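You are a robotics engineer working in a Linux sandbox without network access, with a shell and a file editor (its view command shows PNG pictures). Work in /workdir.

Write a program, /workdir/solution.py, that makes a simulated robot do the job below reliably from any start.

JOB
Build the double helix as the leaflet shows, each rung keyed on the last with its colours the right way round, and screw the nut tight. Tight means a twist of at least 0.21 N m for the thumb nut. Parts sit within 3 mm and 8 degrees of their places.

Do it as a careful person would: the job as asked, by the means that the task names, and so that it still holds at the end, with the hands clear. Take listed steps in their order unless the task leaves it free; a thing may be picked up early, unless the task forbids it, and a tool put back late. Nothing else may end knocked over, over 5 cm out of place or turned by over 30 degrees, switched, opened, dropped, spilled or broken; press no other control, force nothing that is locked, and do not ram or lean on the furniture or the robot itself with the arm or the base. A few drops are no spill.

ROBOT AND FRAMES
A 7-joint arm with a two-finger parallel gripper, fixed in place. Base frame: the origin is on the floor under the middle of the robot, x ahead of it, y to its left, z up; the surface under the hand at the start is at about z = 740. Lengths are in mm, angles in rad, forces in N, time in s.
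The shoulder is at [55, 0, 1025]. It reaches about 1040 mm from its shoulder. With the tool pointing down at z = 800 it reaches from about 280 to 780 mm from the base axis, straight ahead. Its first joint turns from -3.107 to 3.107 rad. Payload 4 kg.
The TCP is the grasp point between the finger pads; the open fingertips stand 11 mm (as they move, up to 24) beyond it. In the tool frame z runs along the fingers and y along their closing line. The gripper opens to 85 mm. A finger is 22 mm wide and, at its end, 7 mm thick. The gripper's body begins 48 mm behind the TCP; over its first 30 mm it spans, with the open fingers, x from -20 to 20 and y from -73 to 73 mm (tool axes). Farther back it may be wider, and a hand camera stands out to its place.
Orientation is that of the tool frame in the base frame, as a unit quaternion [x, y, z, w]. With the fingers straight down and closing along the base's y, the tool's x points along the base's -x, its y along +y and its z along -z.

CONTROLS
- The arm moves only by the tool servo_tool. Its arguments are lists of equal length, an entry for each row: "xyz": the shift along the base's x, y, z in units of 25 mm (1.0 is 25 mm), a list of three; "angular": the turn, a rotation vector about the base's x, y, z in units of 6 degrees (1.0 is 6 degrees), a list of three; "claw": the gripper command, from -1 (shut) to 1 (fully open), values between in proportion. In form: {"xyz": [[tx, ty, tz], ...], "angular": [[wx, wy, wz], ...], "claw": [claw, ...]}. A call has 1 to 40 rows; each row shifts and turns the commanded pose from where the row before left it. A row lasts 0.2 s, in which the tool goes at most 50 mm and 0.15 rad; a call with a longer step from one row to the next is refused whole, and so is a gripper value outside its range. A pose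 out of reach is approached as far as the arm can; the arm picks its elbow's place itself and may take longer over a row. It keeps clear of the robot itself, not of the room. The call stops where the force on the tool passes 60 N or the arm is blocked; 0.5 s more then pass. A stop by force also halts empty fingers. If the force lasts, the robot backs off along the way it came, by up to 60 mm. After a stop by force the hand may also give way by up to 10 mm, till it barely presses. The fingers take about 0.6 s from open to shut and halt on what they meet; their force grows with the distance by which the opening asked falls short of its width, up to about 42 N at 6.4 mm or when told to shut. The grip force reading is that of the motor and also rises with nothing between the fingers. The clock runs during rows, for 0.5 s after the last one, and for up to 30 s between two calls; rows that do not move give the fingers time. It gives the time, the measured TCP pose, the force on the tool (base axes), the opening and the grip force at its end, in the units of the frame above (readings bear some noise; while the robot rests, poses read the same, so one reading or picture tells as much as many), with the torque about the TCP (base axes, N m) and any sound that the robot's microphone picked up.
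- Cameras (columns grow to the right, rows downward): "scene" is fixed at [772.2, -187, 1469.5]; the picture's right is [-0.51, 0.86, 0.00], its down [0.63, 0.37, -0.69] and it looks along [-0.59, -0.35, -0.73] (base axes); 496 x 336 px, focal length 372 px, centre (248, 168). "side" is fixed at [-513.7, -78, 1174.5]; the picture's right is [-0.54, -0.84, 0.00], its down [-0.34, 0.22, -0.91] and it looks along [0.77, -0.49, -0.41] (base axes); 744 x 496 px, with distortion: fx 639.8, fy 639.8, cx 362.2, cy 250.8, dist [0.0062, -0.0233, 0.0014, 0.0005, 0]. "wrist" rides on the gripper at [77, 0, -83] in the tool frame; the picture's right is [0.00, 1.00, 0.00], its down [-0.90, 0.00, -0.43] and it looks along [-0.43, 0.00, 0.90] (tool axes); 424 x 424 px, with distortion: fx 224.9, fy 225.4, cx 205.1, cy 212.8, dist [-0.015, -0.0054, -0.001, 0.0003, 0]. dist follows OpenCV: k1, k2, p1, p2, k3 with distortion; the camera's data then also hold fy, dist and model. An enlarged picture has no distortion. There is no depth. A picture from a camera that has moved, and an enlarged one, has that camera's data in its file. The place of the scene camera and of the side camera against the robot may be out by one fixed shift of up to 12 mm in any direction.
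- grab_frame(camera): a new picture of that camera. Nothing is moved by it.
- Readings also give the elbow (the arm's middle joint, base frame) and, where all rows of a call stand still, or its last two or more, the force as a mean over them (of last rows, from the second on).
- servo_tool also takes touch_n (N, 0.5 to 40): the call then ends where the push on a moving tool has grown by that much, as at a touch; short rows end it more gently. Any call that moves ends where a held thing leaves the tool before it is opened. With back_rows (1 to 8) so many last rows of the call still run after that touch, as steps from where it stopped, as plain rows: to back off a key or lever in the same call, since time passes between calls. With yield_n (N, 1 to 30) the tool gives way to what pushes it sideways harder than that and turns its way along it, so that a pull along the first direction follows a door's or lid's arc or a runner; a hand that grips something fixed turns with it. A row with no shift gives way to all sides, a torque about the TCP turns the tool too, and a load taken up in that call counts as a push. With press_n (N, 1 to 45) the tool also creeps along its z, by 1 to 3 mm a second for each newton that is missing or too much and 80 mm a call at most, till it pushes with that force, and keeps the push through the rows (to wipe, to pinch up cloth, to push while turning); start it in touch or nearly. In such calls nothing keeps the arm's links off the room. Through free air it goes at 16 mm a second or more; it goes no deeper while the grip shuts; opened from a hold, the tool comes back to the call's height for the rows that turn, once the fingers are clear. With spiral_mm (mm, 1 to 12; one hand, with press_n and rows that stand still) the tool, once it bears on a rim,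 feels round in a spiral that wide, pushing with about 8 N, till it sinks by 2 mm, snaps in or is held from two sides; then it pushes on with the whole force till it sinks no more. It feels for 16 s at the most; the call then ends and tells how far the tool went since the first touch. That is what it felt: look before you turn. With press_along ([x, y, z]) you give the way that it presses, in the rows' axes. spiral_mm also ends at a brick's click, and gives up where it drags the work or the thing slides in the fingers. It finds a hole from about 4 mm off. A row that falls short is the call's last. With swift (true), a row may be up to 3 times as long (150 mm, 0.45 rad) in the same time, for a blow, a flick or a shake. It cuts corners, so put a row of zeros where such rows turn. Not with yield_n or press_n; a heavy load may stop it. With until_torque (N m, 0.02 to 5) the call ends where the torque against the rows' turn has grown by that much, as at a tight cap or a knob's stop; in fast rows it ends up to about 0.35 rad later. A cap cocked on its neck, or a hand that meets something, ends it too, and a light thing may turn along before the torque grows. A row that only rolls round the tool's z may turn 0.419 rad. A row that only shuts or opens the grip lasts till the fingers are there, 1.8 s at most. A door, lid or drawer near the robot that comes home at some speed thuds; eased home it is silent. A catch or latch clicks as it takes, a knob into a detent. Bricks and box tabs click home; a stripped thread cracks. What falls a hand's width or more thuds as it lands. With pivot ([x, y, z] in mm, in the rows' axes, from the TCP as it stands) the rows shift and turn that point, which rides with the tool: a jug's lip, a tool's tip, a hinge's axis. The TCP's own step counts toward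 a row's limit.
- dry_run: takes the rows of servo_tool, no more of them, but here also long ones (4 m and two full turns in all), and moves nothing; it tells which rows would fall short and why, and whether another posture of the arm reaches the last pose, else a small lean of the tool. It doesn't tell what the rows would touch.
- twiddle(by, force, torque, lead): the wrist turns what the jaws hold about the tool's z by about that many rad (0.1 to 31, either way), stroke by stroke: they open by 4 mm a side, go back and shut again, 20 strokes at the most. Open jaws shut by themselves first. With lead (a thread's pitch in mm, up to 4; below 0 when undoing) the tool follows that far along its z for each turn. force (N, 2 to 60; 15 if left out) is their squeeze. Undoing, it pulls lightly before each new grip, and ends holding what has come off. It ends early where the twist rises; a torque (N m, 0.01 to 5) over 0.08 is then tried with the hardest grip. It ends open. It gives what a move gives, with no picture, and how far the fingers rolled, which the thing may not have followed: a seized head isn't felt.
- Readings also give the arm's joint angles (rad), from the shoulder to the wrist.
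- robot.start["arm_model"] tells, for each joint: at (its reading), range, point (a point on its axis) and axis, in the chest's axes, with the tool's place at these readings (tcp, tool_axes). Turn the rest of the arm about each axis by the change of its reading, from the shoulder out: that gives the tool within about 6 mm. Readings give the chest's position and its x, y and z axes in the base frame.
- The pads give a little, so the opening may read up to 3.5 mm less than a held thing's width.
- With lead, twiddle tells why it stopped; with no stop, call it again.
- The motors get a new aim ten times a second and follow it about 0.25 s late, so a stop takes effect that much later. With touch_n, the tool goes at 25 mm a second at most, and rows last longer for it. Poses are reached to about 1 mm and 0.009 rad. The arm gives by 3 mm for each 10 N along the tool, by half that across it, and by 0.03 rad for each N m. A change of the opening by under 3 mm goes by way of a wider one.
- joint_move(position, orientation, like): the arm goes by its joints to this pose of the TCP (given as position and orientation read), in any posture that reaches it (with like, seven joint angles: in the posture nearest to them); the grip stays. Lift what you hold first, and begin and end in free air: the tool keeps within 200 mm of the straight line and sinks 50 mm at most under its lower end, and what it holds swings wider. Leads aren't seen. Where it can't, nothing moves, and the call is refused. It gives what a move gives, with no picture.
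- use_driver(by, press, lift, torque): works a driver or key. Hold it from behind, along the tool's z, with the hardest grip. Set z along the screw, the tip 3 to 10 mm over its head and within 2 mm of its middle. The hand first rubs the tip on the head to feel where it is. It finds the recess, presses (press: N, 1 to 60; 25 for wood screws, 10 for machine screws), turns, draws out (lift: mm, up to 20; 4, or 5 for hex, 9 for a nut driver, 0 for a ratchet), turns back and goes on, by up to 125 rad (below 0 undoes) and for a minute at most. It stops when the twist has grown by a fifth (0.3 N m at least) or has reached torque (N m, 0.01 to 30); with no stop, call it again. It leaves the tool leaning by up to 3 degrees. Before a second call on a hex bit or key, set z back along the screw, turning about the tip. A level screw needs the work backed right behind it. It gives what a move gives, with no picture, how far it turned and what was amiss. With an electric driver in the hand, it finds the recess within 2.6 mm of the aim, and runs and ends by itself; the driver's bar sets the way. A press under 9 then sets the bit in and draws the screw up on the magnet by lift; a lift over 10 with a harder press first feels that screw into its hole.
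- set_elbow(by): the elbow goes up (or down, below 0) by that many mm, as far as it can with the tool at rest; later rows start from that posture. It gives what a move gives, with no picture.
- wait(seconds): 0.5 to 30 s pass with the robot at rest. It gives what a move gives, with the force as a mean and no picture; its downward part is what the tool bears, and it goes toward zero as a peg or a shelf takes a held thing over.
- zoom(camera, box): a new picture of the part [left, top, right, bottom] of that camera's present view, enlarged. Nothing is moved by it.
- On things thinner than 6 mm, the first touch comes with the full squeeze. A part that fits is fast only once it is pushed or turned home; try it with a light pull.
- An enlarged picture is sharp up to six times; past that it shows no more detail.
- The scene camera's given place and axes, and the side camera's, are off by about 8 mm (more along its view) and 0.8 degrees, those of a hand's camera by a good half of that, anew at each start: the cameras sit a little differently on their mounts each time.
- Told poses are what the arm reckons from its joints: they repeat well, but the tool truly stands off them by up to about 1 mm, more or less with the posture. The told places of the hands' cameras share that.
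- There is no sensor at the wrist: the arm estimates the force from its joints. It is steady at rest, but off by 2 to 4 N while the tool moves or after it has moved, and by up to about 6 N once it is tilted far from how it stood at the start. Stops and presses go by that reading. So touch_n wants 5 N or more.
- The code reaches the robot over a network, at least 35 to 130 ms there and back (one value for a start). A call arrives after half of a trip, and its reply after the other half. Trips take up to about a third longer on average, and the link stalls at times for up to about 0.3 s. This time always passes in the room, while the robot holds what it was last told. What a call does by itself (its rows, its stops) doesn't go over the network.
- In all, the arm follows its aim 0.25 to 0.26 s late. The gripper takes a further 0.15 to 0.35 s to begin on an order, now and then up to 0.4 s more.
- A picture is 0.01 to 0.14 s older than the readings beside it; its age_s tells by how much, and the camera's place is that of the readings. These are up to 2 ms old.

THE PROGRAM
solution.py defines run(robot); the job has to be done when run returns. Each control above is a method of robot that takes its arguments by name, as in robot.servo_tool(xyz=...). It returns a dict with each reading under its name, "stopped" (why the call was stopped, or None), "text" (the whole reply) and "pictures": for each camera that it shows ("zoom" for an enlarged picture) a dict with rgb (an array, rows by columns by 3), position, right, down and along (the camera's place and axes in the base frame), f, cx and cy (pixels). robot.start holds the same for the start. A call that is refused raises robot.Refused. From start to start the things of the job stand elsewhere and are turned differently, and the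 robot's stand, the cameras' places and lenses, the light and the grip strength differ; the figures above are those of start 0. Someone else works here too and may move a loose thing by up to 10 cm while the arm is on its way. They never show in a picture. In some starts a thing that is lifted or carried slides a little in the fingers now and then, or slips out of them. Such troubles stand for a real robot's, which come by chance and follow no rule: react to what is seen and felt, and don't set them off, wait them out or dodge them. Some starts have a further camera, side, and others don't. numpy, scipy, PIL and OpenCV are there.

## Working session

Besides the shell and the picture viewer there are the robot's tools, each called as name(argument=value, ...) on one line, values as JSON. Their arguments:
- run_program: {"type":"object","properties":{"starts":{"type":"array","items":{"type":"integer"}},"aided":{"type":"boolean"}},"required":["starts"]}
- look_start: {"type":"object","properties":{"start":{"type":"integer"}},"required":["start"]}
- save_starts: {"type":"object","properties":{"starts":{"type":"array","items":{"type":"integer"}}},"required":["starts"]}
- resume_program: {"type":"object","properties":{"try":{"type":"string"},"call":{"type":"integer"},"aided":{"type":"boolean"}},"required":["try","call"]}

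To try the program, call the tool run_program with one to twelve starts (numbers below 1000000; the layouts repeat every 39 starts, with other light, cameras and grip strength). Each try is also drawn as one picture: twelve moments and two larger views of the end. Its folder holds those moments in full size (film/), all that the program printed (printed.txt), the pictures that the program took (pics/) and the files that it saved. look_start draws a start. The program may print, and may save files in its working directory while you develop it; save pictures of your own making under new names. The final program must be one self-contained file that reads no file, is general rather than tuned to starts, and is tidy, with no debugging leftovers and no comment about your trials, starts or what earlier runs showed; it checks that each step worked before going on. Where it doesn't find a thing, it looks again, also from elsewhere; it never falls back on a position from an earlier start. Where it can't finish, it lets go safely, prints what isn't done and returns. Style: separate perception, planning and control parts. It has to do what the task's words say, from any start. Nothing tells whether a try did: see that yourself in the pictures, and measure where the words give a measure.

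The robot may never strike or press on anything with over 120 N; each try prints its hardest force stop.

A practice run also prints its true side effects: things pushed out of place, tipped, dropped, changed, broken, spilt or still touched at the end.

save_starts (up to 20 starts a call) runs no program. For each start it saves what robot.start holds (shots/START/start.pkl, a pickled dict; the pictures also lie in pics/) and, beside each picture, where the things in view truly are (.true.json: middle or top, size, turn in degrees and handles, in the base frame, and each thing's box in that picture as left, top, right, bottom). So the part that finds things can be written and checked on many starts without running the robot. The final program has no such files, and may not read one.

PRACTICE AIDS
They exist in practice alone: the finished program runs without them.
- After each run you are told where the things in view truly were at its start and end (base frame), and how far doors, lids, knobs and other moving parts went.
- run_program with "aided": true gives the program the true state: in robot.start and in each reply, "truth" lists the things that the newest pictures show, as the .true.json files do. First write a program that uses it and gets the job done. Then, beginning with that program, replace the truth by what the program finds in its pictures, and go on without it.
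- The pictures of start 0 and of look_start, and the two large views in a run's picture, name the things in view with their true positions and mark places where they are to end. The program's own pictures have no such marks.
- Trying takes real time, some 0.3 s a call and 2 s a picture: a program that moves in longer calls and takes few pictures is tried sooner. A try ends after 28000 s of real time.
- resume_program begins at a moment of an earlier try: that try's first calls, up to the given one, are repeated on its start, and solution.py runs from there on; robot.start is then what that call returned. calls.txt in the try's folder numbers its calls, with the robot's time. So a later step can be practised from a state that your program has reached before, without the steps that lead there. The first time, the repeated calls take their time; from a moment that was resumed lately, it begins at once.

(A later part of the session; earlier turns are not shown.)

```bash
cd /workdir && cat src/0_head.py src/a_geometry.py src/b_shapes.py src/c_parts.py src/d_view.py
```

```text
"""Build the double helix: ten keyed rungs on the stand's rod, then the thumb nut.

A rung is held by one arm with the hand leaning away from the rod, so that it can be
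carried right down to its seat. All fine positions come from fitting models of the parts
to enlarged pictures of the wrist camera, which is first calibrated on the stand.

Lengths are in mm, angles in rad, forces in N.
"""

import collections
import copy
import itertools

import cv2
import numpy as np
from scipy import ndimage
from scipy.optimize import brentq, linear_sum_assignment
from scipy.spatial import ConvexHull
from scipy.spatial.transform import Rotation

# The leaflet: the colours of one strand from the bottom up. With the label toward the
# reader it starts on the right and turns anticlockwise, seen from above.
STRAND = ("red", "green", "yellow", "blue", "blue", "red", "green", "yellow", "red", "blue")
PARTNER = {"red": "yellow", "yellow": "red", "green": "blue", "blue": "green"}
TWIST = np.radians(36)

# The kit.
TABLE_Z = 740.0
HUB_HEIGHT = 17.0
ARM_WIDTH = 14.0
ARM_HEIGHT = 9.0
COLLAR_TOP = 26.0
KEY_HEIGHT = 4.0
ROD_TOP = 214.0
NUT_HEIGHT = 19.0
NUT_WIDTH = 31.0
NUT_SEAT = COLLAR_TOP + len(STRAND) * HUB_HEIGHT + KEY_HEIGHT
THREAD_PITCH = 1.25

EDGE_CONTRAST = 0.012       # the weakest relative change per pixel that counts as an edge
SURE = 0.5                  # the share of an outline that proves a part is there
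# --------------------------------------------------------------------------
# Geometry
# --------------------------------------------------------------------------

UP = np.array([0.0, 0.0, 1.0])
DOWNWARD = np.diag([1.0, -1.0, -1.0])


def unit(v):
    v = np.asarray(v, float)
    return v / np.maximum(np.linalg.norm(v, axis=-1, keepdims=True), 1e-12)


def wrap(angle):
    return (angle + np.pi) % (2 * np.pi) - np.pi


def heading(angle):
    return np.array([np.cos(angle), np.sin(angle), 0.0])


def bearing(v):
    return float(np.arctan2(v[1], v[0]))


def turn(rotvec):
    return cv2.Rodrigues(np.asarray(rotvec, float).reshape(3, 1))[0]


def rotvec(matrix):
    return Rotation.from_matrix(matrix).as_rotvec()


class Pose:
    """A rigid placement: p is the origin, the columns of R are the axes."""

    def __init__(self, p=(0, 0, 0), R=None):
        self.p = np.array(p, float)
        self.R = np.eye(3) if R is None else np.array(R, float)

    @staticmethod
    def flat(p, yaw):
        return Pose(p, turn(UP * yaw))

    @staticmethod
    def step(x):
        return Pose(x[:3], turn(x[3:6]))

    def __matmul__(self, other):
        return Pose(self.p + self.R @ other.p, self.R @ other.R)

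    def __call__(self, points):
        return np.asarray(points, float) @ self.R.T + self.p

    def inv(self):
        return Pose(-self.R.T @ self.p, self.R.T)

    def shifted(self, v):
        return Pose(self.p + v, self.R)

    def raised(self, dz):
        return self.shifted(UP * dz)

    def gap(self, other):
        """Distance and angle to another pose."""
        return (float(np.linalg.norm(self.p - other.p)),
                float(np.linalg.norm(rotvec(self.R.T @ other.R))))

    def near(self, other, distance, angle):
        return bool(np.less(self.gap(other), (distance, angle)).all())

    @property
    def yaw(self):
        return bearing(self.R[:, 0])

    @property
    def tilt(self):
        """The angle of the z axis to the vertical, whether it points up or down."""
        return min(self.slant, np.pi - self.slant)

    @property
    def slant(self):
        """The angle of the z axis to straight up."""
        return float(np.arccos(np.clip(self.R[2, 2], -1, 1)))
# --------------------------------------------------------------------------
# Perception: shapes and their outlines
# --------------------------------------------------------------------------

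def circle(centre, radius, count, u=(1, 0, 0), v=(0, 1, 0)):
    """Points and tangents of a circle."""
    a = (np.arange(count) + 0.5)[:, None] * 2 * np.pi / count
    u, v = np.asarray(u, float), np.asarray(v, float)
    return centre + radius * (np.cos(a) * u + np.sin(a) * v), np.cos(a) * v - np.sin(a) * u


def segment(a, b, count):
    """Points and tangents of a straight edge, short of its ends."""
    a, b = np.asarray(a, float), np.asarray(b, float)
    s = (np.arange(count) + 1)[:, None] / (count + 1)
    return a + s * (b - a), np.tile(unit(b - a), (count, 1))


class Ball:
    def __init__(self, centre, radius, count=40):
        self.centre, self.radius, self.count = np.array(centre, float), radius, count

    def outline(self, eye):
        if not self.count:
            return []
        d = eye - self.centre
        k = self.radius / np.linalg.norm(d)
        u = unit(np.cross(d, [0.31, 0.95, 0.02]))
        return [circle(self.centre + d * k * k, self.radius * np.sqrt(1 - k * k), self.count,
                       u, np.cross(unit(d), u))]

    def hides(self, points, rays, margin):
        t = np.clip(((self.centre - points) * rays).sum(1) / (rays ** 2).sum(1), 0, 1)
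        return np.linalg.norm(points + t[:, None] * rays - self.centre, axis=1) < self.radius + margin


class Drum:
    """An upright cylinder on the z axis; `rims` names the heights at which it shows an edge."""

    def __init__(self, radius, low, high, rims=(), count=48, sides=0):
        self.radius, self.low, self.high = radius, low, high
        self.rims, self.count, self.sides = rims, count, sides

    def outline(self, eye):
        out = [circle(UP * z, self.radius, self.count) for z in self.rims]
        if self.sides:
            half = np.arccos(min(self.radius / max(np.hypot(eye[0], eye[1]), 1e-6), 1))
            for sign in (-1, 1):
                foot = self.radius * heading(bearing(eye) + sign * half)
                out.append(segment(foot + UP * self.low, foot + UP * self.high, self.sides))
        return out

    def hides(self, points, rays, margin):
        dz = np.where(np.abs(rays[:, 2]) < 1e-9, 1e-9, rays[:, 2])
        ends = np.sort((np.array([self.low - margin, self.high + margin]) - points[:, 2:]) / dz[:, None], 1)
        first, last = np.maximum(ends[:, 0], 0), np.minimum(ends[:, 1], 1)
        t = -(points[:, :2] * rays[:, :2]).sum(1) / np.maximum((rays[:, :2] ** 2).sum(1), 1e-12)
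        t = np.clip(t, first, np.maximum(last, first))
        near = np.linalg.norm(points[:, :2] + t[:, None] * rays[:, :2], axis=1)
        return (last > first) & (near < self.radius + margin)

    def distance(self, points):
        out = np.hypot(points[:, 0], points[:, 1]) - self.radius
        over = points[:, 2] - self.high
        return np.where((out > 0) & (over > 0), np.hypot(out, over), np.maximum(out, over))


class Block:
    """A convex solid between two polygons (counter-clockwise from above)."""

    def __init__(self, bottom, top, counts=None, creases=False, sides=0):
        self.bottom, self.top = np.array(bottom, float), np.array(top, float)
        self.counts, self.creases, self.sides = counts, creases, sides
        side = np.cross(np.roll(self.bottom, -1, 0) - self.bottom, self.top - self.bottom)
        lid = np.cross(self.top[1] - self.top[0], self.top[2] - self.top[1])
        self.normals = unit(np.vstack([side, lid, -lid]))
        self.offsets = (self.normals * np.vstack([self.bottom, self.top[0], self.bottom[0]])).sum(1)

    @staticmethod
    def box(low, high, pose=None, taper=0.0, **kw):
        (x0, y0, z0), (x1, y1, z1) = low, high
        pose = pose or Pose()

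        def ring(z, inset):
            return pose([[x0, y0 + inset, z], [x1, y0 + inset, z], [x1, y1 - inset, z], [x0, y1 - inset, z]])

        return Block(ring(z0, 0), ring(z1, taper), **kw)

    def outline(self, eye):
        out, n = [], len(self.top)
        facing = self.normals @ eye > self.offsets
        for i, count in enumerate(self.counts or ()):
            for loop, face in ((self.top, facing[n]), (self.bottom, facing[n + 1])):
                if count and (facing[i] != face or (self.creases and face)):
                    out.append(segment(loop[i], loop[(i + 1) % n], count))
            if self.sides and facing[i] != facing[(i - 1) % n]:
                out.append(segment(self.bottom[i], self.top[i], self.sides))
        return out

    def hides(self, points, rays, margin):
        rate = rays @ self.normals.T
        rate = np.where(np.abs(rate) < 1e-9, 1e-9, rate)
        t = (self.offsets + margin - points @ self.normals.T) / rate
        enter = np.maximum(np.where(rate < 0, t, -np.inf).max(1), 0)
        return enter < np.minimum(np.where(rate > 0, t, np.inf).min(1), 1)

    def distance(self, points):
        beyond = points @ self.normals.T - self.offsets
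        square = np.allclose(self.top[:, :2], self.bottom[:, :2])
        return np.where(square & (beyond.max(1) > 0), np.linalg.norm(np.maximum(beyond, 0), axis=1), beyond.max(1))


class Cluster:
    """A body of many spheres, given as rows of centre and radius."""

    def __init__(self, spheres):
        spheres = np.array(spheres, float)
        self.centres, self.radii = spheres[:, :3], spheres[:, 3]

    def distance(self, points):
        return (np.linalg.norm(points[:, None] - self.centres, axis=2) - self.radii).min(1)

    def extent(self, directions):
        """How far the body reaches along each direction."""
        return (directions @ self.centres.T + self.radii).max(-1)


class Marks:
    """Edges without a body of their own: a bore, a label."""

    def __init__(self, *edges):
        self.edges = list(edges)

    def outline(self, eye):
        return self.edges

    def hides(self, points, rays, margin):
        return np.zeros(len(points), bool)


def hidden_by(shapes, points, eye, margin):
    """Which points have one of the shapes, grown by `margin`, between them and the eye."""
    rays, mask = eye - points, np.zeros(len(points), bool)
    for shape in shapes:
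        mask |= shape.hides(points, rays, margin)
    return mask


def visible_outline(shapes, eye):
    """Points and tangents of the edges of a model that can be seen from `eye`."""
    edges = [e for shape in shapes for e in shape.outline(eye)]
    points, tangents = (np.vstack(column) for column in zip(*edges))
    seen = ~hidden_by(shapes, points, eye, -0.04)
    return points[seen], tangents[seen]
# --------------------------------------------------------------------------
# Perception: models of the parts and of the fingers
# --------------------------------------------------------------------------

WHITE_BALL = np.array([50.0, 0.0, 10.5])
PURPLE_BALL = np.array([49.5, 16.1, 19.0])
ARM_TOP = np.array([(x, y, 15.0) for x in range(16, 42, 2) for y in range(-6, 7, 2)])
HALF_TURN = Pose.flat((0, 0, 0), np.pi)
PURPLE_CORES = np.array([end(PURPLE_BALL) + offset for end in (Pose(), HALF_TURN)
                         for offset in itertools.product((-2.4, 0, 2.4), repeat=3)])


def rolled(angle):
    """A rung's turn about the middle line of its arms."""
    return Pose.step((0, 0, WHITE_BALL[2], angle, 0, 0)) @ Pose(-UP * WHITE_BALL[2])


def key_pair(height, yaw):
    return [Block.box((5.1, -6, height), (12.3, 6, height + KEY_HEIGHT), Pose.flat((0, 0, 0), yaw + half),
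                      taper=1.2, counts=(3, 4, 3, 4), creases=True) for half in (0, np.pi)]


def rung_model():
    """Origin under the middle of the hub, x along the red or green arm."""
    shapes = [Drum(14.03, 0, HUB_HEIGHT, rims=(HUB_HEIGHT,), sides=6),
              Marks(circle(UP * HUB_HEIGHT, 4.46, 24))] + key_pair(HUB_HEIGHT, TWIST)
    next_white = Pose.flat(UP * HUB_HEIGHT, TWIST)(WHITE_BALL)
    for end in (Pose(), HALF_TURN):
        shapes += [Ball(end(WHITE_BALL), 7.5), Ball(end(PURPLE_BALL), 5.77),
                   Block.box((12, -6.9, 6), (45, 6.9, 15), end, counts=(12, 0, 12, 0))]
        links = [WHITE_BALL + s * (PURPLE_BALL - WHITE_BALL) for s in (0.4, 0.55, 0.7)]
        links += [PURPLE_BALL + s * unit(next_white - PURPLE_BALL) for s in (5.5, 7.5)]
        shapes += [Ball(end(centre), 3.1, count=0) for centre in links]
    return shapes


def rung_underside():
    """The edges that a rung shows besides when it does not lie upright: the hub's lower rim and its slot."""
    return [Marks(circle(np.zeros(3), 14.03, 40), *[segment((-12, y, 0), (12, y, 0), 8) for y in (-6.4, 6.4)])]


def stand_model():
    """Origin under the middle of the base, the label toward -y."""
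    label = [(-28, -60, 16.6), (28, -60, 16.6), (28, -36, 16.6), (-28, -36, 16.6)]
    return [Drum(69.8, 1.8, 14.2, rims=(1.8, 14.2), count=96),
            Marks(*[segment(label[i], label[(i + 1) % 4], (14, 7)[i % 2]) for i in range(4)]),
            Drum(14.03, 16, COLLAR_TOP, rims=(16, COLLAR_TOP), count=32, sides=3),
            Drum(3.97, COLLAR_TOP, 198.5, rims=(198.5,), count=24, sides=50),
            Drum(3.97, 198.5, ROD_TOP - 1.7, sides=10),
            Drum(3.0, ROD_TOP - 0.5, ROD_TOP, rims=(ROD_TOP,), count=24)] + key_pair(COLLAR_TOP, 0)


def nut_model(sides=0):
    """Origin under the middle of the brass collar, x toward a corner of the knob."""
    corners = np.array([16 * heading(i * np.pi / 6) for i in range(12)])
    return [Block(corners + UP * 5, corners + UP * NUT_HEIGHT, counts=(4,) * 12, creases=True, sides=2 * sides),
            Marks(circle(UP * NUT_HEIGHT, 4.24, 32), circle(np.zeros(3), 4.24, 32)),
            Drum(11.5, 0, 5, rims=(0, 5), count=36, sides=sides)]


def leaflet_point(across, up):
    """A point of the board; the origin is the middle of its foot, y points to the back."""
    return np.stack(np.broadcast_arrays(across, 0.5 * np.asarray(up), 0.866 * np.asarray(up)), -1).astype(float)


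def leaflet_model():
    corners = leaflet_point([-210, 210, 210, -210], [0, 0, 302, 302])
    return [Marks(*[segment(corners[i - 1], corners[i], 24) for i in range(4)])]


def leaflet_body(margin):
    x, top = 210 + margin, 265 + margin
    return Block([(-x, -margin, 0), (x, -margin, 0), (x, 200, 0), (-x, 200, 0)],
                 [(-x, 153 - margin, top), (x, 153 - margin, top), (x, 200, top), (-x, 200, top)])


def fingertip(opening):
    """How far the fingertips stand beyond the TCP."""
    return float(np.interp(opening, (0, 15, 35, 60, 85), (24.0, 23.9, 22.6, 18.5, 11.0)))


def finger_screens(opening, margin):
    """The parts of the hand that stand in the wrist camera's picture, in the tool frame."""
    inner, tip = max(opening / 2 - margin, 0), fingertip(opening) + margin
    shapes = [Block.box((-22, -45, -100), (22 + margin, 45, -45))]
    for side in (Pose(), HALF_TURN):
        shapes += [Block.box((-11 - margin, inner, tip - 42), (11 + margin, opening / 2 + 8 + margin, tip), side),
                   Block.box((-9, inner + 4, tip - 42), (9 + margin, opening / 2 + 14 + margin, tip - 4), side),
                   Block.box((-20, inner + 1, -80), (20 + margin, 78, tip - 36), side)]
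    return shapes


RUNG, STAND, NUT, LEAFLET = rung_model(), stand_model(), nut_model(), leaflet_model()
STAND_BASE, FALLEN_RUNG, FALLEN_NUT = STAND[:3], RUNG + rung_underside(), nut_model(sides=4)


def seat(level):
    """Where the rung of that level belongs on the stand, x along the strand's own arm."""
    return Pose.flat(UP * (COLLAR_TOP + level * HUB_HEIGHT), level * TWIST)


def strand_end(level, colour):
    """The place on the stand of that level's arm of that colour."""
    return seat(level) if colour == STRAND[level] else seat(level) @ HALF_TURN


def stand_patches(levels):
    """(colour, points) of the coloured faces that show how the stand is turned: its label and its top rungs."""
    patches = [("orange", np.array([(x, y, 16.6) for x in range(-27, 28, 3) for y in range(-59, -36, 3)]))]
    for level in range(max(levels - 3, 0), levels):
        patches += [(colour, strand_end(level, colour)(ARM_TOP)) for colour in (STRAND[level], PARTNER[STRAND[level]])]
    return patches


def helix_screens(stand, levels):
    """The rungs that are already on the stand, as things that hide its edges."""
    solid = [Drum(15.5, 0, HUB_HEIGHT + KEY_HEIGHT + 1), Block.box((-59, -9, 2), (59, 9, 19))]
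    solid += [Ball(end(PURPLE_BALL), 11, count=0) for end in (Pose(), HALF_TURN)]
    return [(solid, stand @ seat(level)) for level in range(levels)]
# --------------------------------------------------------------------------
# Perception: pictures and edge fitting
# --------------------------------------------------------------------------

class View:
    """A picture without distortion and the pose of its camera (x right, y down, z along)."""

    def __init__(self, picture, mount=None, screens=()):
        rgb, self.f = np.asarray(picture["rgb"]), float(picture["f"])
        self.centre = np.array([picture["cx"], picture["cy"]], float) - 0.5
        if picture.get("dist") is not None:
            lens = np.array([[self.f, 0, self.centre[0]], [0, picture.get("fy", self.f), self.centre[1]], [0, 0, 1]])
            plain = lens.copy()
            plain[1, 1] = self.f
            rgb = cv2.undistort(rgb, lens, np.array(picture["dist"], float), None, plain)
        self.rgb = rgb.astype(np.float32)
        axes = np.array([picture["right"], picture["down"], picture["along"]], float).T
        self.told = Pose(picture["position"], Rotation.from_matrix(axes).as_matrix())
        self.mount = mount or Pose()
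        self.screens = list(screens)

    @property
    def pose(self):
        return self.told @ self.mount

    def behind(self, screens):
        """The same view, with more known things in the way."""
        view = copy.copy(self)
        view.screens = self.screens + list(screens)
        return view

    def pixels(self, local):
        return self.centre + self.f * local[..., :2] / np.maximum(local[..., 2:], 1e-3)

    def project(self, points):
        return self.pixels(self.pose.inv()(points))

    def rays(self, uv):
        uv = (np.asarray(uv, float) - self.centre) / self.f
        return unit(np.concatenate([uv, np.ones_like(uv[..., :1])], -1) @ self.pose.R.T)

    def on_plane(self, uv, z):
        rays, eye = self.rays(uv), self.pose.p
        return eye + rays * ((z - eye[2]) / np.minimum(rays[..., 2:], -1e-3))

    def shows(self, points, border=2.0):
        """Which points lie in the picture and are not behind something known."""
        points = np.atleast_2d(points)
        local = self.pose.inv()(points)
        uv = self.pixels(local)
        size = np.array(self.rgb.shape[1::-1]) - 1
        ok = (local[:, 2] > 1) & (uv > border).all(1) & (uv < size - border).all(1)
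        for shapes, pose in self.screens:
            back = pose.inv()
            ok &= ~hidden_by(shapes, back(points), back(self.pose.p), 0.0)
        return ok

    def sample(self, uv, image=None):
        uv = np.asarray(uv, np.float32)
        return cv2.remap(self.rgb if image is None else image, uv[..., 0], uv[..., 1], cv2.INTER_LINEAR,
                         borderMode=cv2.BORDER_REPLICATE)


class Match:
    """The edges of a placed model, each paired with the edge found near it in one view."""

    def __init__(self, view, shapes, pose, reach_mm):
        self.view = view
        points, tangents = visible_outline(shapes, pose.inv()(view.pose.p))
        depth = np.linalg.norm(pose(points) - view.pose.p, axis=1)
        self.scale = view.f / max(np.median(depth), 1.0)
        reach = int(np.clip(reach_mm * self.scale, 2.5, 70) + 0.5)
        keep = view.shows(pose(points), border=4)
        points, tangents = points[keep], tangents[keep]
        self.expected = len(points)
        uv = view.project(pose(points))
        along = unit(view.project(pose(points + 0.1 * tangents)) - uv)
        normal = along[:, ::-1] * [1, -1]
        offset, strength = self.search(uv, along, normal, reach) if len(points) else (np.zeros(0),) * 2
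        found = strength > EDGE_CONTRAST
        self.points, self.normal = points[found], normal[found]
        self.target = (uv + offset[:, None] * normal)[found]
        self.weight = np.sqrt(np.minimum(strength[found] / (4 * EDGE_CONTRAST), 1))

    def search(self, uv, along, normal, reach):
        """Offset and contrast of the best edge on each normal."""
        s = np.arange(-reach - 4, reach + 4.1, 0.5)
        line = uv[:, None] + s[None, :, None] * normal[:, None]
        colour = np.mean([self.view.sample(line + k * along[:, None]) for k in (-2, -1, 0, 1, 2)], 0)
        slope = np.linalg.norm(ndimage.gaussian_filter1d(colour, 2.0, axis=1, order=1), axis=2) * 2
        slope /= ndimage.uniform_filter1d(colour.mean(2), 13, axis=1) + 25
        peak = (slope >= np.roll(slope, 1, 1)) & (slope > np.roll(slope, -1, 1)) & (np.abs(s) <= reach)
        score = np.where(peak, np.minimum(slope, 6 * EDGE_CONTRAST + 0.1 * slope), 0)
        best = np.clip((score * np.exp(-0.8 * (s / reach) ** 2)).argmax(1), 1, len(s) - 2)
        rows = np.arange(len(uv))
        a, b, c = (slope[rows, best + k] for k in (-1, 0, 1))
        offset = s[best] + 0.25 * np.clip((a - c) / np.minimum(a - 2 * b + c, -1e-9), -2, 2)
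        return offset, np.where(peak[rows, best], b, 0)

    def errors(self, pose, camera=None):
        """Pixels between each model edge and its partner."""
        local = ((camera or self.view.pose).inv() @ pose)(self.points)
        return ((self.view.pixels(local) - self.target) * self.normal).sum(1)


def robust_solve(residuals, steps, spread, prior=None, rounds=5):
    """Least squares that ignores stray edges. `residuals(x)` gives errors and their weights."""
    x = np.zeros(len(steps))
    e, w = residuals(x)
    J = np.stack([(residuals(d)[0] - e) / h for d, h in zip(np.diag(steps), steps)], 1)
    for k in range(rounds):
        c = w * w / (1 + (e / spread) ** 2) ** (1 if k < 2 else 2)
        H, g = (J.T * c) @ J + 1e-9 * np.eye(len(x)), (J.T * c) @ e
        if prior is not None:
            stiffness, offset = prior
            H, g = H + np.diag(stiffness), g + stiffness * (x + offset)
        x = x - np.linalg.solve(H, g)
        e = residuals(x)[0]
    return x


def fit(views, shapes, start, reaches, slack):
    """Pull a model onto the edges in the views, searching ever closer (`reaches`, in mm).

    `slack` tells how far the model may leave `start` along and about its own axes.
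    Returns the pose and the share of its outline that the pictures confirm.
    """
    pose, stiffness = start, 1 / np.asarray(slack, float) ** 2
    for reach in reaches:
        matches = [m for m in (Match(view, shapes, pose, reach) for view in views) if len(m.points)]
        if sum(len(m.points) for m in matches) < 12:
            return pose, 0.0
        spread = np.concatenate([np.full(len(m.points), max(0.4 * reach * m.scale, 0.7)) for m in matches])
        weight = np.concatenate([m.weight for m in matches]) / spread
        away = start.inv() @ pose

        def residuals(x):
            return np.concatenate([m.errors(pose @ Pose.step(x)) for m in matches]), weight

        pose = pose @ Pose.step(robust_solve(residuals, [0.01] * 3 + [1e-4] * 3, spread,
                                             (stiffness, np.r_[away.p, rotvec(away.R)])))
    good = sum(int((np.abs(m.errors(pose)) < max(0.8, 0.18 * m.scale)).sum()) for m in matches)
    return pose, good / sum(m.expected for m in matches)


def best_fit(views, shapes, guesses, reaches, slack, enough=0.7):
    """The best of the fits from several guesses; a good one ends the search."""
    best = (guesses[0], 0.0)
    for guess in guesses:
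        best = max(best, fit(views, shapes, guess, reaches, slack), key=lambda f: f[1])
        if best[1] >= enough:
            break
    return best
```

```bash
cd /workdir && cat src/e_detect.py src/e_fallen.py src/f_calib.py src/f_look.py
```

```text
# --------------------------------------------------------------------------
# Perception: finding things on the table
# --------------------------------------------------------------------------

HUES = {"red": (345, 12), "orange": (20, 38), "yellow": (38, 62), "green": (95, 165),
        "blue": (200, 240), "purple": (252, 300)}
LYING = (30, 30, 0.3, 0.001, 0.001, 0.5)        # slack of a thing that lies flat on the table
LEANING = (30, 30, 4, 0.005, 0.005, 0.1)        # slack of the leaflet


class Colours:
    """Colour classes of a picture, with its grey tones as the measure of light and colour cast."""

    def __init__(self, rgb, valid=None):
        valid = np.ones(rgb.shape[:2], bool) if valid is None else valid
        pixels = rgb[valid] if valid.sum() > 50 else rgb.reshape(-1, 3)
        greyish = pixels[(np.ptp(pixels, axis=1) < 0.3 * pixels.max(1)) & (pixels.mean(1) > 55)]
        grey = np.median(greyish if len(greyish) > 20 else pixels, axis=0) + 1e-3
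        balanced = (rgb / grey).astype(np.float32)
        self.hue, self.saturation, self.value = cv2.split(cv2.cvtColor(balanced, cv2.COLOR_RGB2HSV))
        self.valid, self.masks = valid, {}

    def mask(self, name):
        if name not in self.masks:
            low, high = HUES[name]
            self.masks[name] = (self.valid & ((self.hue - low) % 360 <= (high - low) % 360)
                                & (self.saturation > 0.26) & (self.value > 0.3))
        return self.masks[name]


class Palette(Colours):
    """The colours of a view, looked up at points in space."""

    def __init__(self, view):
        super().__init__(view.rgb)
        self.view = view

    def at(self, name, points):
        """For those of the points that the view shows, whether they have that colour."""
        columns, rows = self.view.project(points[self.view.shows(points)]).round().astype(int).T
        return self.mask(name)[rows, columns]

    def purple_share(self, pose):
        """How much of the places of a rung's purple balls is purple: this tells which way up it lies."""
        purple = self.at("purple", pose(PURPLE_CORES))
        return purple.sum() / max(len(purple), 9)

    def agreement(self, pose, colour):
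        """How well the colours bear out a rung at that pose, with that colour on its +x arm."""
        patches = (("purple", PURPLE_CORES), (colour, ARM_TOP), (PARTNER[colour], HALF_TURN(ARM_TOP)))
        return sum((self.at(name, pose(patch)) - 0.5).sum() / len(patch) for name, patch in patches)

    def arm_colour(self, pose):
        """The colour of a rung's +x arm, judged from both arms; None if they do not tell."""
        votes = {name: self.at(name, pose(ARM_TOP)).sum() + self.at(other, pose(HALF_TURN(ARM_TOP))).sum()
                 for name, other in PARTNER.items()}
        best = max(votes, key=votes.get)
        return best if votes[best] >= max(12, 0.7 * sum(votes.values())) else None


class TableMap(Colours):
    """A view redrawn as seen from straight above, true to scale at height z."""

    CELL = 2.0

    def __init__(self, view, z, centre, radius):
        self.origin, self.z = np.asarray(centre[:2]) - radius, z
        ticks = np.arange(0, 2 * radius, self.CELL)
        cells = np.stack(np.meshgrid(ticks, ticks), -1) / self.CELL
        points = self.place(cells)
        coarse = points[::3, ::3]
        valid = view.shows(coarse.reshape(-1, 3)).reshape(coarse.shape[:2])
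        valid = np.repeat(np.repeat(valid, 3, 0), 3, 1)[:len(ticks), :len(ticks)]
        smooth = cv2.GaussianBlur(view.rgb, (0, 0), max(0.4 * self.CELL * view.f / (view.pose.p[2] - z), 0.3))
        super().__init__(view.sample(view.project(points), smooth), valid)

    def place(self, cells):
        xy = self.origin + np.asarray(cells, float) * self.CELL
        return np.concatenate([xy, np.full_like(xy[..., :1], self.z)], -1)

    def arms(self, name):
        """Middles of the patches of a colour that may be a rung's arm, which its letter can cut in two."""
        mask, found = self.mask(name).astype(np.uint8), []
        mask &= cv2.blur(mask.astype(np.float32), (3, 3)) > 0.3
        for gap, smallest in ((9, 50), (3, 200)):
            labels, count = ndimage.label(cv2.dilate(mask, np.ones((gap, gap), np.uint8)))
            areas = np.bincount(labels[mask > 0], minlength=count + 1)[1:] * self.CELL ** 2
            for (rows, columns), area in zip(ndimage.find_objects(labels), areas):
                p = self.place(((columns.start + columns.stop - 1) / 2, (rows.start + rows.stop - 1) / 2))
                if smallest < area < 1100 and all(np.linalg.norm(p - q) > 5 for q in found):
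                    found.append(p)
        return found

    def ring_mean(self, values, inner, outer):
        """For each cell, the mean of the values in the ring around it, and the share of the ring in view."""
        ticks = np.arange(-int(outer / self.CELL), int(outer / self.CELL) + 1) * self.CELL
        r = np.hypot(*np.meshgrid(ticks, ticks))
        ring = ((r >= inner) & (r <= outer)).astype(np.float32)
        total, seen = (cv2.filter2D(m.astype(np.float32), -1, ring / ring.sum(), borderType=cv2.BORDER_CONSTANT)
                       for m in (values * self.valid, self.valid))
        return total / np.maximum(seen, 0.05), seen

    def peaks(self, score, least, apart):
        top = ndimage.maximum_filter(score, int(2 * apart / self.CELL))
        rows, columns = np.nonzero((score == top) & (score > least))
        found = []
        for i in np.argsort(-score[rows, columns]):
            p = self.place((columns[i], rows[i]))
            if all(np.linalg.norm(p - q) > apart for q in found):
                found.append(p)
        return found


def find_rungs(view, table, centre, radius):
    """(colour, pose, confidence) of each rung; the pose's x points along the arm of that colour."""
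    chart, found = TableMap(view, table + 13, centre, radius), []
    for colour in ("red", "green"):
        for a, b in itertools.product(chart.arms(colour), chart.arms(PARTNER[colour])):
            if 46 < np.linalg.norm(a - b) < 74:
                guess = Pose.flat((a + b) / 2 - UP * 13, bearing(a - b))
                found.append((colour, *fit([view], RUNG, guess, (5, 4, 2.5, 1.5), LYING)))
    return found


def stand_turn(view, foot, levels):
    """The stand's pose at `foot` that lays its coloured faces on their colours, and how well they match."""
    colours = Colours(view.rgb)
    poses = [Pose.flat(foot, yaw) for yaw in np.radians(np.arange(0, 360, 2))]
    scores = np.zeros(len(poses))
    for name, patch in stand_patches(levels):
        points = np.array([pose(patch) for pose in poses])
        seen = view.shows(points.reshape(-1, 3)).reshape(len(poses), -1)
        scores += ((view.sample(view.project(points), colours.mask(name).astype(np.float32)) - 0.2) * seen).mean(1)
    return poses[scores.argmax()], scores.max()


def find_stand(view, table, centre, radius, levels=0):
    """(pose, confidence) of each dark disc of the stand's size that bears its label or that many rungs."""
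    chart, found = TableMap(view, table + 12, centre, radius), []
    dark = (chart.value < 0.68) & (chart.saturation < 0.35)
    rim, seen = chart.ring_mean(dark, 58, 67)
    score = (rim - chart.ring_mean(dark, 82, 92)[0]) * (seen > 0.55)
    slack = (30, 30, 5, 0.001, 0.001, 0.1)
    for p in chart.peaks(score, 0.35, 80)[:3]:
        pose = Pose(p - UP * 12)
        helix = [([Drum(56, COLLAR_TOP, seat(levels).p[2])], pose)] if levels else []
        pose, _ = fit([view.behind(helix)], STAND_BASE[:1], pose, (12, 9, 6, 4, 2.5), slack)
        pose, match = stand_turn(view, pose.p, levels)
        if match > 0.2:
            found.append(fit([view.behind(helix_screens(pose, levels))], STAND_BASE, pose, (4, 2.5, 1.5), slack))
    return found


def find_nuts(view, table, centre, radius):
    """(pose, confidence) of each dark spot of the nut's size on bare table."""
    chart = TableMap(view, table + 12, centre, radius)
    dark = (chart.value < 0.62) & (chart.saturation < 0.4)
    bare = (chart.value > 0.66) & (chart.value < 1.3) & (chart.saturation < 0.2)
    core, seen = chart.ring_mean(dark, 0, 13)
    around, seen_around = chart.ring_mean(bare, 30, 40)
    score = np.minimum(core, around + 0.2) * (seen > 0.95) * (seen_around > 0.6)
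    score = cv2.GaussianBlur(score + 0.3 * chart.ring_mean(dark, 0, 24)[0] * (score > 0.6), (0, 0), 1.0)
    return [fit([view], NUT, Pose.flat(p - UP * 12, 0), (5, 3, 2), LYING) for p in chart.peaks(score, 0.8, 40)[:6]]


def leaflet_pattern():
    """Sample points on and before the leaflet, and how bright each is (1 is the bare table)."""
    paper = [leaflet_point(np.linspace(-195, 195, 9), 13), leaflet_point(np.linspace(-195, 195, 9), 100),
             leaflet_point(-198, np.linspace(37, 258, 6)), leaflet_point(198, np.linspace(37, 258, 6)),
             leaflet_point(np.linspace(140, 195, 3), 286)]
    ink = leaflet_point([-164, -164, 25, 25, 138, 118, 158, 138, 138], [204, 197, 28, 46, 46, 46, 46, 28, 64])
    table = [(x, -16, 0) for x in np.linspace(-195, 195, 9)] + [(x, y, 0) for x in (-230, 230) for y in (-5, 12)]
    points = np.vstack(paper + [ink, table])
    return points, np.repeat([1.4, 0.55, 1.0], [sum(map(len, paper)), len(ink), len(table)])


def find_leaflet(view, table, centre, radius):
    """(pose, confidence) of the leaflet: its pattern of light and dark finds it, its edges confirm it."""
    points, expected = leaflet_pattern()
    colours = Colours(view.rgb)
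    light = cv2.GaussianBlur(colours.value * (1 - colours.saturation), (0, 0), view.f / 250)

    def agreement(places, yaw):
        turned = Pose.flat((0, 0, 0), yaw)
        world = places[:, None] + turned(points)
        seen = view.shows(world.reshape(-1, 3)).reshape(len(places), -1)
        seen &= ((view.pose.p - places) @ turned((0, -0.866, 0.5)) > 50)[:, None]
        n = seen.sum(1, keepdims=True) + 1e-6
        a, b = ((v - (v * seen).sum(1, keepdims=True) / n) * seen
                for v in (view.sample(view.project(world), light), expected[None]))
        return (a * b).sum(1) / np.sqrt(((a * a).sum(1) + 0.5) * ((b * b).sum(1) + 0.5)) * (seen.mean(1) > 0.6)

    def best_of(middle, span, step, yaws):
        ticks = np.arange(-span, span + step / 2, step)
        places = np.array([(middle[0] + x, middle[1] + y, table) for x in ticks for y in ticks])
        scores = [agreement(places, yaw) for yaw in yaws]
        return sorted(((s.max(), places[s.argmax()], yaw) for s, yaw in zip(scores, yaws)), key=lambda c: -c[0])

    rough = best_of(centre, radius, 16, np.arange(0, 2 * np.pi, 0.09))[:6]
    fine = [best_of(p, 18, 6, yaw + np.arange(-0.09, 0.1, 0.03))[0] for _, p, yaw in rough]
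    return max([fit([view], LEAFLET, Pose.flat(p, yaw), (20, 14, 9, 6, 4), LEANING) for score, p, yaw in fine
                if score > 0.5], key=lambda f: f[1], default=(None, 0.0))
# --------------------------------------------------------------------------
# Perception: parts that have fallen and lie any way up
# --------------------------------------------------------------------------

ANYHOW = (8, 8, 8, 0.4, 0.15, 0.15)             # slack of a part that may lie at any slant


def crossings(views, spots, table):
    """The points in space at which spots seen in two views, each given by a point on its line of sight, agree."""
    points = []
    for (first, these), (second, those) in itertools.combinations(zip(views, spots), 2):
        a, b = first.pose.p, second.pose.p
        for u, v in itertools.product(unit(np.reshape(these, (-1, 3)) - a), unit(np.reshape(those, (-1, 3)) - b)):
            s, t = np.linalg.lstsq(np.stack([u, -v], 1), b - a, rcond=None)[0]
            point, miss = (a + s * u + b + t * v) / 2, np.linalg.norm(a + s * u - b - t * v)
            if miss < 7 and 0 < point[2] - table < 130 and all(np.linalg.norm(point - p) > 5 for p in points):
                points.append(point)
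    return points


def find_fallen_rungs(views, table, centre, radius):
    """(colour, pose, confidence) of the rungs around a place. The arms give the line, the purple balls the roll."""
    charts, palettes = [TableMap(view, table + 16, centre, radius) for view in views], list(map(Palette, views))
    arms = {name: crossings(views, [chart.arms(name) for chart in charts], table) for name in PARTNER}

    def purple(pose):
        return np.mean([palette.purple_share(pose) for palette in palettes])

    def is_new(middle):
        return all(np.linalg.norm(pose(UP * 10) - middle) > 8 for _, pose, _ in found)

    found = []
    for colour in ("red", "green"):
        for a, b in itertools.product(arms[colour], arms[PARTNER[colour]]):
            middle, x = (a + b) / 2 - UP * 4, unit(a - b)
            if 46 < np.linalg.norm(a - b) < 74 and is_new(middle):
                y = unit(np.cross(UP, x))
                level = Pose(middle, np.stack([x, y, np.cross(x, y)], 1)) @ Pose(-UP * WHITE_BALL[2])
                guesses = sorted((level @ rolled(roll) for roll in np.arange(0, 2 * np.pi, 0.3)), key=purple)[:-5:-1]
                pose, q = best_fit(views, FALLEN_RUNG, guesses, (5, 4, 3, 2, 1.2, 0.8), ANYHOW)
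                if q > SURE and purple(pose) > 0.2 and is_new(pose(UP * 10)):
                    found.append((colour, pose, q))
    return found


def dark_spots(chart):
    """Places that may be the nut, however it lies: a small thing, dark in part, on bare table."""
    dark = (chart.value < 0.62) & (chart.saturation < 0.4)
    bare = (chart.value > 0.66) & (chart.value < 1.3) & (chart.saturation < 0.2)
    (knob, seen), (around, seen_around) = chart.ring_mean(dark, 0, 17), chart.ring_mean(bare, 28, 38)
    return chart.peaks(knob * around * (around > 0.6) * (seen > 0.9) * (seen_around > 0.6), 0.2, 30)


def bores(chart):
    """Places that may be the nut's bore: a black hole in something dark."""
    (hole, seen), rim, knob = (chart.ring_mean(chart.value, *ring) for ring in ((0, 3), (6, 11), (12, 15)))
    return chart.peaks((1 - hole / (rim[0] + 0.01)) * (seen > 0.9) * (knob[0] < 0.75), 0.35, 12)


def find_fallen_nut(views, table, centre, radius):
    """(kind, pose, confidence) of the nut if it lies around a place: upright, upside down or on its side."""
    charts, best = [TableMap(view, table + 16, centre, radius) for view in views], (None, 0.0)
    flat = [Pose.flat((0, 0, 0), yaw) @ Pose(R=axes) for axes in (np.eye(3), DOWNWARD) for yaw in (0, 0.17, 0.35)]
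    on_side = [Pose.flat((0, 0, 0), yaw) @ Pose.step((0, 0, 0, 0, np.pi / 2, 0)) @ Pose.flat((0, 0, 0), np.pi / 12)
               for yaw in np.radians(np.arange(0, 360, 24))]
    for finder, depth, lies in ((bores, 9.5, flat), (dark_spots, 3, flat + on_side)):
        for p in crossings(views, [finder(chart)[:4] for chart in charts], table):
            guesses = [lie.shifted(p - UP * depth) @ Pose(-UP * 10) for lie in lies]
            pose, q = best_fit(views, FALLEN_NUT, guesses, (5, 4, 3, 2, 1.2, 0.8), (8, 8, 8, 0.15, 0.15, 0.15), 0.9)
            if q > best[1] and np.linalg.norm(pose(UP * 10) - p) < 16 and pose(UP * 10)[2] > table + 6:
                best = (pose, q)
    return [("nut", *best)] if best[1] > 0.6 else []
# --------------------------------------------------------------------------
# Perception: where the wrist camera really sits
# --------------------------------------------------------------------------

def calibrate(sightings, stand):
    """Solve for the camera's offset on its mount and the stand's pose.

    `sightings` pairs the views from one place with the stand's pose as fitted to them alone.
    Returns the mount, the stand and, for each place, how far (mm) its views still disagree.
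    """
    places = [[m for m in (Match(view, STAND, pose, 0.5) for view in views) if len(m.points)]
              for views, pose in sightings]

    def placed(x):
        return Pose.step(x), Pose.flat(stand.p + x[6:9], stand.yaw + x[9])

    def misses(x):
        mount, model = placed(x)
        return [np.concatenate([m.errors(model, m.view.told @ mount) / m.scale for m in place]) for place in places]

    stiffness = 1 / np.array([5, 5, 5, 0.01, 0.01, 0.01, 50, 50, 0.6, 1]) ** 2
    offset = np.r_[np.zeros(8), stand.p[2] - TABLE_Z, 0]
    x = robust_solve(lambda x: (np.concatenate(misses(x)), 0.7), [0.01] * 3 + [1e-4] * 3 + [0.01] * 3 + [1e-4],
                     4.0, (stiffness, offset), rounds=8)
    return (*placed(x), [float(np.percentile(np.abs(m), 80)) for m in misses(x)])
# --------------------------------------------------------------------------
# Perception: keeping track of the parts
# --------------------------------------------------------------------------

FINE = (2, 1, 0.6, 0.4)
FREE = (10, 10, 10, 0.05, 0.05, 0.05)
UPRIGHT = (10, 10, 2, 0.003, 0.003, 0.1)
IN_FINGERS = (10, 3, 10, 0.05, 0.2, 0.05)
SLIDES = sorted(itertools.product(np.arange(-6, 7) * 0.12, np.arange(-4, 5) * 4, np.arange(-3, 4) * 4),
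                key=lambda slide: np.linalg.norm(np.multiply(slide, (12, 1, 1))))
RUNG_SPAN = np.array([(-50, 0, 10), (50, 0, 10)], float)


def overlap(a, b):
    """Whether two sightings claim the same piece of table."""
    spots = [t.pose(np.multiply(t.spine, 0.7)) for t in (a, b)]
    return np.linalg.norm(spots[0][:, None] - spots[1], axis=2).min() < 19


def distinct(sightings, least=SURE):
    """The things among (thing, confidence) pairs, the surer one winning where two overlap."""
    things = []
    for thing, q in sorted(sightings, key=lambda s: -s[1]):
        if q > least and not any(overlap(thing, other) for other in things):
            things.append(thing)
    return things


class Lookout:
    """Measures parts in pictures taken from where the hand is, and notes them in the scene."""

    def __init__(self, eyes, scene):
        self.eyes, self.scene = eyes, scene
        self.bias = None            # how far from its true place the fixed camera shows the stand

    def screens(self):
        scene, screens = self.scene, []
        if scene.stand is not None:
            screens += [(STAND, scene.stand)] + helix_screens(scene.stand, scene.levels)
        if scene.leaflet is not None:
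            screens.append(([LEAFLET_BODY], scene.leaflet))
        return screens

    def rungs(self, view, centre, radius):
        """(rung, confidence) of the pairs of arms in a view, taken as rungs that lie upright."""
        found = find_rungs(view.behind(self.screens()), self.scene.table, centre, radius)
        return [(Thing(kind, Pose.flat(pose.p, pose.yaw)), q) for kind, pose, q in found]

    def stands(self, view, centre, radius):
        return find_stand(view, self.scene.table, centre, radius, self.scene.levels)

    def stand_from_afar(self):
        """The stand's pose as the fixed camera shows it, or None if the arm hides it."""
        scene, view = self.scene, self.eyes.frame("scene")
        pose, q = max(self.stands(view, scene.stand.p, 220), key=lambda f: f[1], default=(None, 0))
        trace("afar", q, pose and (view.on_plane(view.project(pose(UP * 12)), scene.table + 12) - scene.stand.p - (0 if self.bias is None else self.bias))[:2])
        if q < 0.6:
            return None
        return Pose.flat(view.on_plane(view.project(pose(UP * 12)), scene.table + 12) - UP * 12, pose.yaw)

    def begin_watch(self):
        """Relate the fixed camera to the wrist camera, which has just found the stand."""
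        seen = self.stand_from_afar()
        if seen is not None:
            self.bias = seen.p - self.scene.stand.p

    def stand_has_moved(self):
        """Whether the fixed camera shows the stand away from its place; if so, the new place is noted."""
        seen = None if self.bias is None else self.stand_from_afar()
        moved = seen is not None and np.linalg.norm(seen.p - self.bias - self.scene.stand.p) > 18
        if moved:
            self.scene.stand = seen.shifted(-self.bias)
        return moved

    def leaflet(self, views):
        """Note where the leaflet stands, from the first view that shows it well."""
        scene = self.scene
        searches = [(scene.stand.p, 450)] if scene.leaflet is None else [(scene.leaflet.p, 32), (scene.stand.p, 450)]
        for (centre, radius), view in itertools.product(searches, views):
            pose, q = find_leaflet(view, scene.table, centre, radius)
            trace("leaflet", q, pose)
            if q > 0.75:
                scene.leaflet = Pose.flat((*pose.p[:2], scene.table), pose.yaw)
                return True
        return False

    def take_stock(self, views):
        """Note all rungs that the views show. Returns the places at which a fallen part may lie."""
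        scene = self.scene
        seen = [sighting for view in views for sighting in self.rungs(view, view.pose.p, 400)]
        sure = distinct(seen)
        scene.things = sure + [t for t in scene.things if t.kind == "nut"]
        trace("stock", len(views), scene.stand, [(t.kind, t.pose) for t in scene.things])
        places = [thing.middle for thing in distinct(seen, 0) if thing not in sure]
        if len(scene.things) == len(sure):
            for view in views:
                places += dark_spots(TableMap(view.behind(self.screens()), scene.table + 12, view.pose.p, 400))[:3]
        return places

    def from_all_round(self, views, place):
        """The parts around a place, however they lie, from close-ups taken from different sides."""
        table, things = self.scene.table, []
        found = find_fallen_rungs(views, table, place, 130)
        if not any(t.kind == "nut" and np.linalg.norm(t.middle - place) > 60 for t in self.scene.things):
            found += find_fallen_nut(views, table, place, 130)
        for kind, pose, q in found:
            trace("all round", kind, q, pose, np.degrees(pose.slant))
            flat = pose.slant < 0.045 and abs(pose.p[2] - table) < 3
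            things.append(Thing(kind, Pose.flat(pose.p, pose.yaw) if flat else pose, fallen=not flat))
        return things

    def nut(self, view, centre, radius):
        """The nut, if a close-up bears out one of the dark spots in the view."""
        spots = find_nuts(view.behind(self.screens()), self.scene.table, centre, radius)
        for pose, q in sorted(spots, key=lambda f: -f[1])[:2]:
            thing = Thing("nut", pose)
            if q > SURE and self.measure(thing):
                return thing
        return None

    def neighbours(self, centre):
        """Bring the rungs around a place up to date."""
        view = self.eyes.frame()
        fallen = [t for t in self.scene.things if t.fallen]
        seen = [t for t in distinct(self.rungs(view, centre, 230)) if not any(overlap(t, other) for other in fallen)]
        for old in list(self.scene.things):
            new = next((t for t in seen if overlap(t, old)), None)
            if new is not None and new.kind in old.ends:
                old.pose = new.by_arm(old.kind)
                seen.remove(new)
            elif new is not None:
                self.scene.things.remove(old)
        self.scene.things += seen

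    def measure(self, thing):
        """Measure a thing on the table in a close-up. Tells whether it is there and lies as it was thought to."""
        nut = thing.kind == "nut"
        view = self.eyes.close_up(thing.pose(UP * 10 if nut else RUNG_SPAN), 30 if nut else 22, self.screens())
        if thing.fallen:
            thing.pose, q = fit([view], thing.model, thing.pose, (3,) + FINE, (2, 2, 2, 0.03, 0.03, 0.03))
            trace("measure fallen", thing.kind, q, thing.pose)
            return q > SURE - 0.05
        guesses = [thing.pose @ Pose.flat(r * heading(a), 0.17 * nut * k)
                   for k, (r, a) in enumerate([(0, 0)] + [(r, a * np.pi / 3) for r in (5, 10) for a in range(6)])]
        pose, q = best_fit([view], thing.model, guesses, (4, 3) + FINE, UPRIGHT[:5] + (0.3,), 0.8)
        trace("measure", thing.kind, q, thing.pose.inv() @ pose, Palette(view).purple_share(pose))
        if q < (0.68 if nut else 0.6) or abs(pose.p[2] - self.scene.table) > (3 if self.eyes.calibrated else 9):
            return False
        thing.pose, palette = Pose.flat(pose.p, pose.yaw), Palette(view)
        return nut or (palette.arm_colour(pose) == thing.kind and palette.purple_share(pose) > 0.3)

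    def held(self, part, load):
        """The pose of the held part in the tool frame, or None if it is not in the fingers."""
        tool, shapes = self.eyes.hand.pose, part.model
        start = tool @ load
        if part.kind == "nut":
            view = self.eyes.close_up(start(UP * 10), 26)
        else:
            view = self.eyes.close_up(start([(0, 0, 17), WHITE_BALL, PURPLE_BALL]), 12)
        pose, q = fit([view], shapes, start, FINE, IN_FINGERS)
        if q < 0.65:
            view = self.eyes.close_up(tool(UP * 20), 65)
            slid = [tool @ Pose.step((x, 0, z + 18, 0, pitch, 0)) @ Pose(-UP * 18) @ load for pitch, x, z in SLIDES]
            if part.kind != "nut":
                palette = Palette(view)
                slid.sort(key=lambda guess: -palette.agreement(guess, part.kind))
            pose, q = max((pose, q), best_fit([view], shapes, slid[:40], (4, 3) + FINE, IN_FINGERS), key=lambda f: f[1])
        trace("held", q, tool.inv() @ pose)
        return tool.inv() @ pose if q > SURE - 0.05 else None

    def stand(self, screens=()):
        """Measure the stand from its base and its tip. Returns the views and the pose, or None."""
        scene, eyes = self.scene, self.eyes
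        pose = scene.stand
        loose = (10, 10, 10, 0.01, 0.01, 0.1)
        for again in (False, True):
            if again or not eyes.calibrated:
                found = self.stands(eyes.frame(screens=screens), scene.stand.p, 220)
                pose = max(found, key=lambda f: f[1], default=(pose,))[0]
            hidden = [*screens, *helix_screens(pose, scene.levels)]
            base = eyes.close_up(pose(UP * 10), 82, hidden)
            pose, q = fit([base], STAND_BASE, pose, (4, 3, 2, 1), UPRIGHT if eyes.calibrated else loose)
            if q > SURE - 0.2:
                views = [base, eyes.close_up(pose(UP * (ROD_TOP - 14)), 22, hidden)]
                pose, q = fit(views, STAND, pose, (4, 3) + FINE, UPRIGHT if eyes.calibrated else FREE)
                tip = fit(views[1:], STAND, pose, FINE[-1:], np.full(6, 1e-3))[1]
                trace("stand", q, tip, pose)
                if min(q, tip) > SURE - 0.1:
                    scene.stand = Pose.flat(pose(UP * ROD_TOP) - UP * ROD_TOP, pose.yaw)
                    self.follow_top_rung(screens)
                    return views, pose
        return None

    def follow_top_rung(self, screens):
        """The rungs hide the label, so the topmost one has to tell if the stand has been turned."""
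        scene = self.scene
        if scene.levels:
            top = scene.stand @ seat(scene.levels - 1)
            view = self.eyes.close_up(top(RUNG_SPAN), 20, [*screens, (STAND, scene.stand)])
            pose, q = fit([view], RUNG, top, (4, 3) + FINE, (1, 1, 1, 0.01, 0.01, 0.2))
            trace("top rung", q, top.inv() @ pose)
            if q > SURE and abs(wrap(pose.yaw - top.yaw)) > 0.04:
                scene.stand = Pose.flat(scene.stand.p, scene.stand.yaw + pose.yaw - top.yaw)

    def on_rod(self, place):
        """The rung at or just over a place on the stand, or None."""
        view = self.eyes.close_up(place(RUNG_SPAN), 24, [(STAND, self.scene.stand)])
        turns = sorted(np.radians(np.arange(-84, 91, 6)), key=abs)
        guesses = [place @ Pose.flat((0, 0, 0), 0.7 * yaw) for yaw in turns[:7]]
        guesses += [place @ Pose.flat(UP * KEY_HEIGHT, yaw) for yaw in turns]
        pose, q = best_fit([view], RUNG, guesses, (3,) + FINE, (3, 3, 5, 0.05, 0.05, 0.1), 0.6)
        trace("on rod", q, place.inv() @ pose)
        colour = Palette(view).arm_colour(pose)
        return Thing(colour, pose) if q > SURE - 0.05 and colour else None

    def nut_on_rod(self):
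        """The pose of the nut on the thread, or None."""
        stand = self.scene.stand
        view = self.eyes.close_up(stand(UP * (NUT_SEAT + 14)), 32)
        guesses = [Pose.flat(stand(UP * (NUT_SEAT + z)), yaw) for z in (3, 0, 7) for yaw in (0, 0.17, -0.17)]
        pose, q = best_fit([view], NUT, guesses, (3,) + FINE, (1, 1, 10, 0.03, 0.03, 0.3), 0.9)
        trace("nut on rod", q, stand.inv() @ pose)
        return pose if q > 0.68 else None
```

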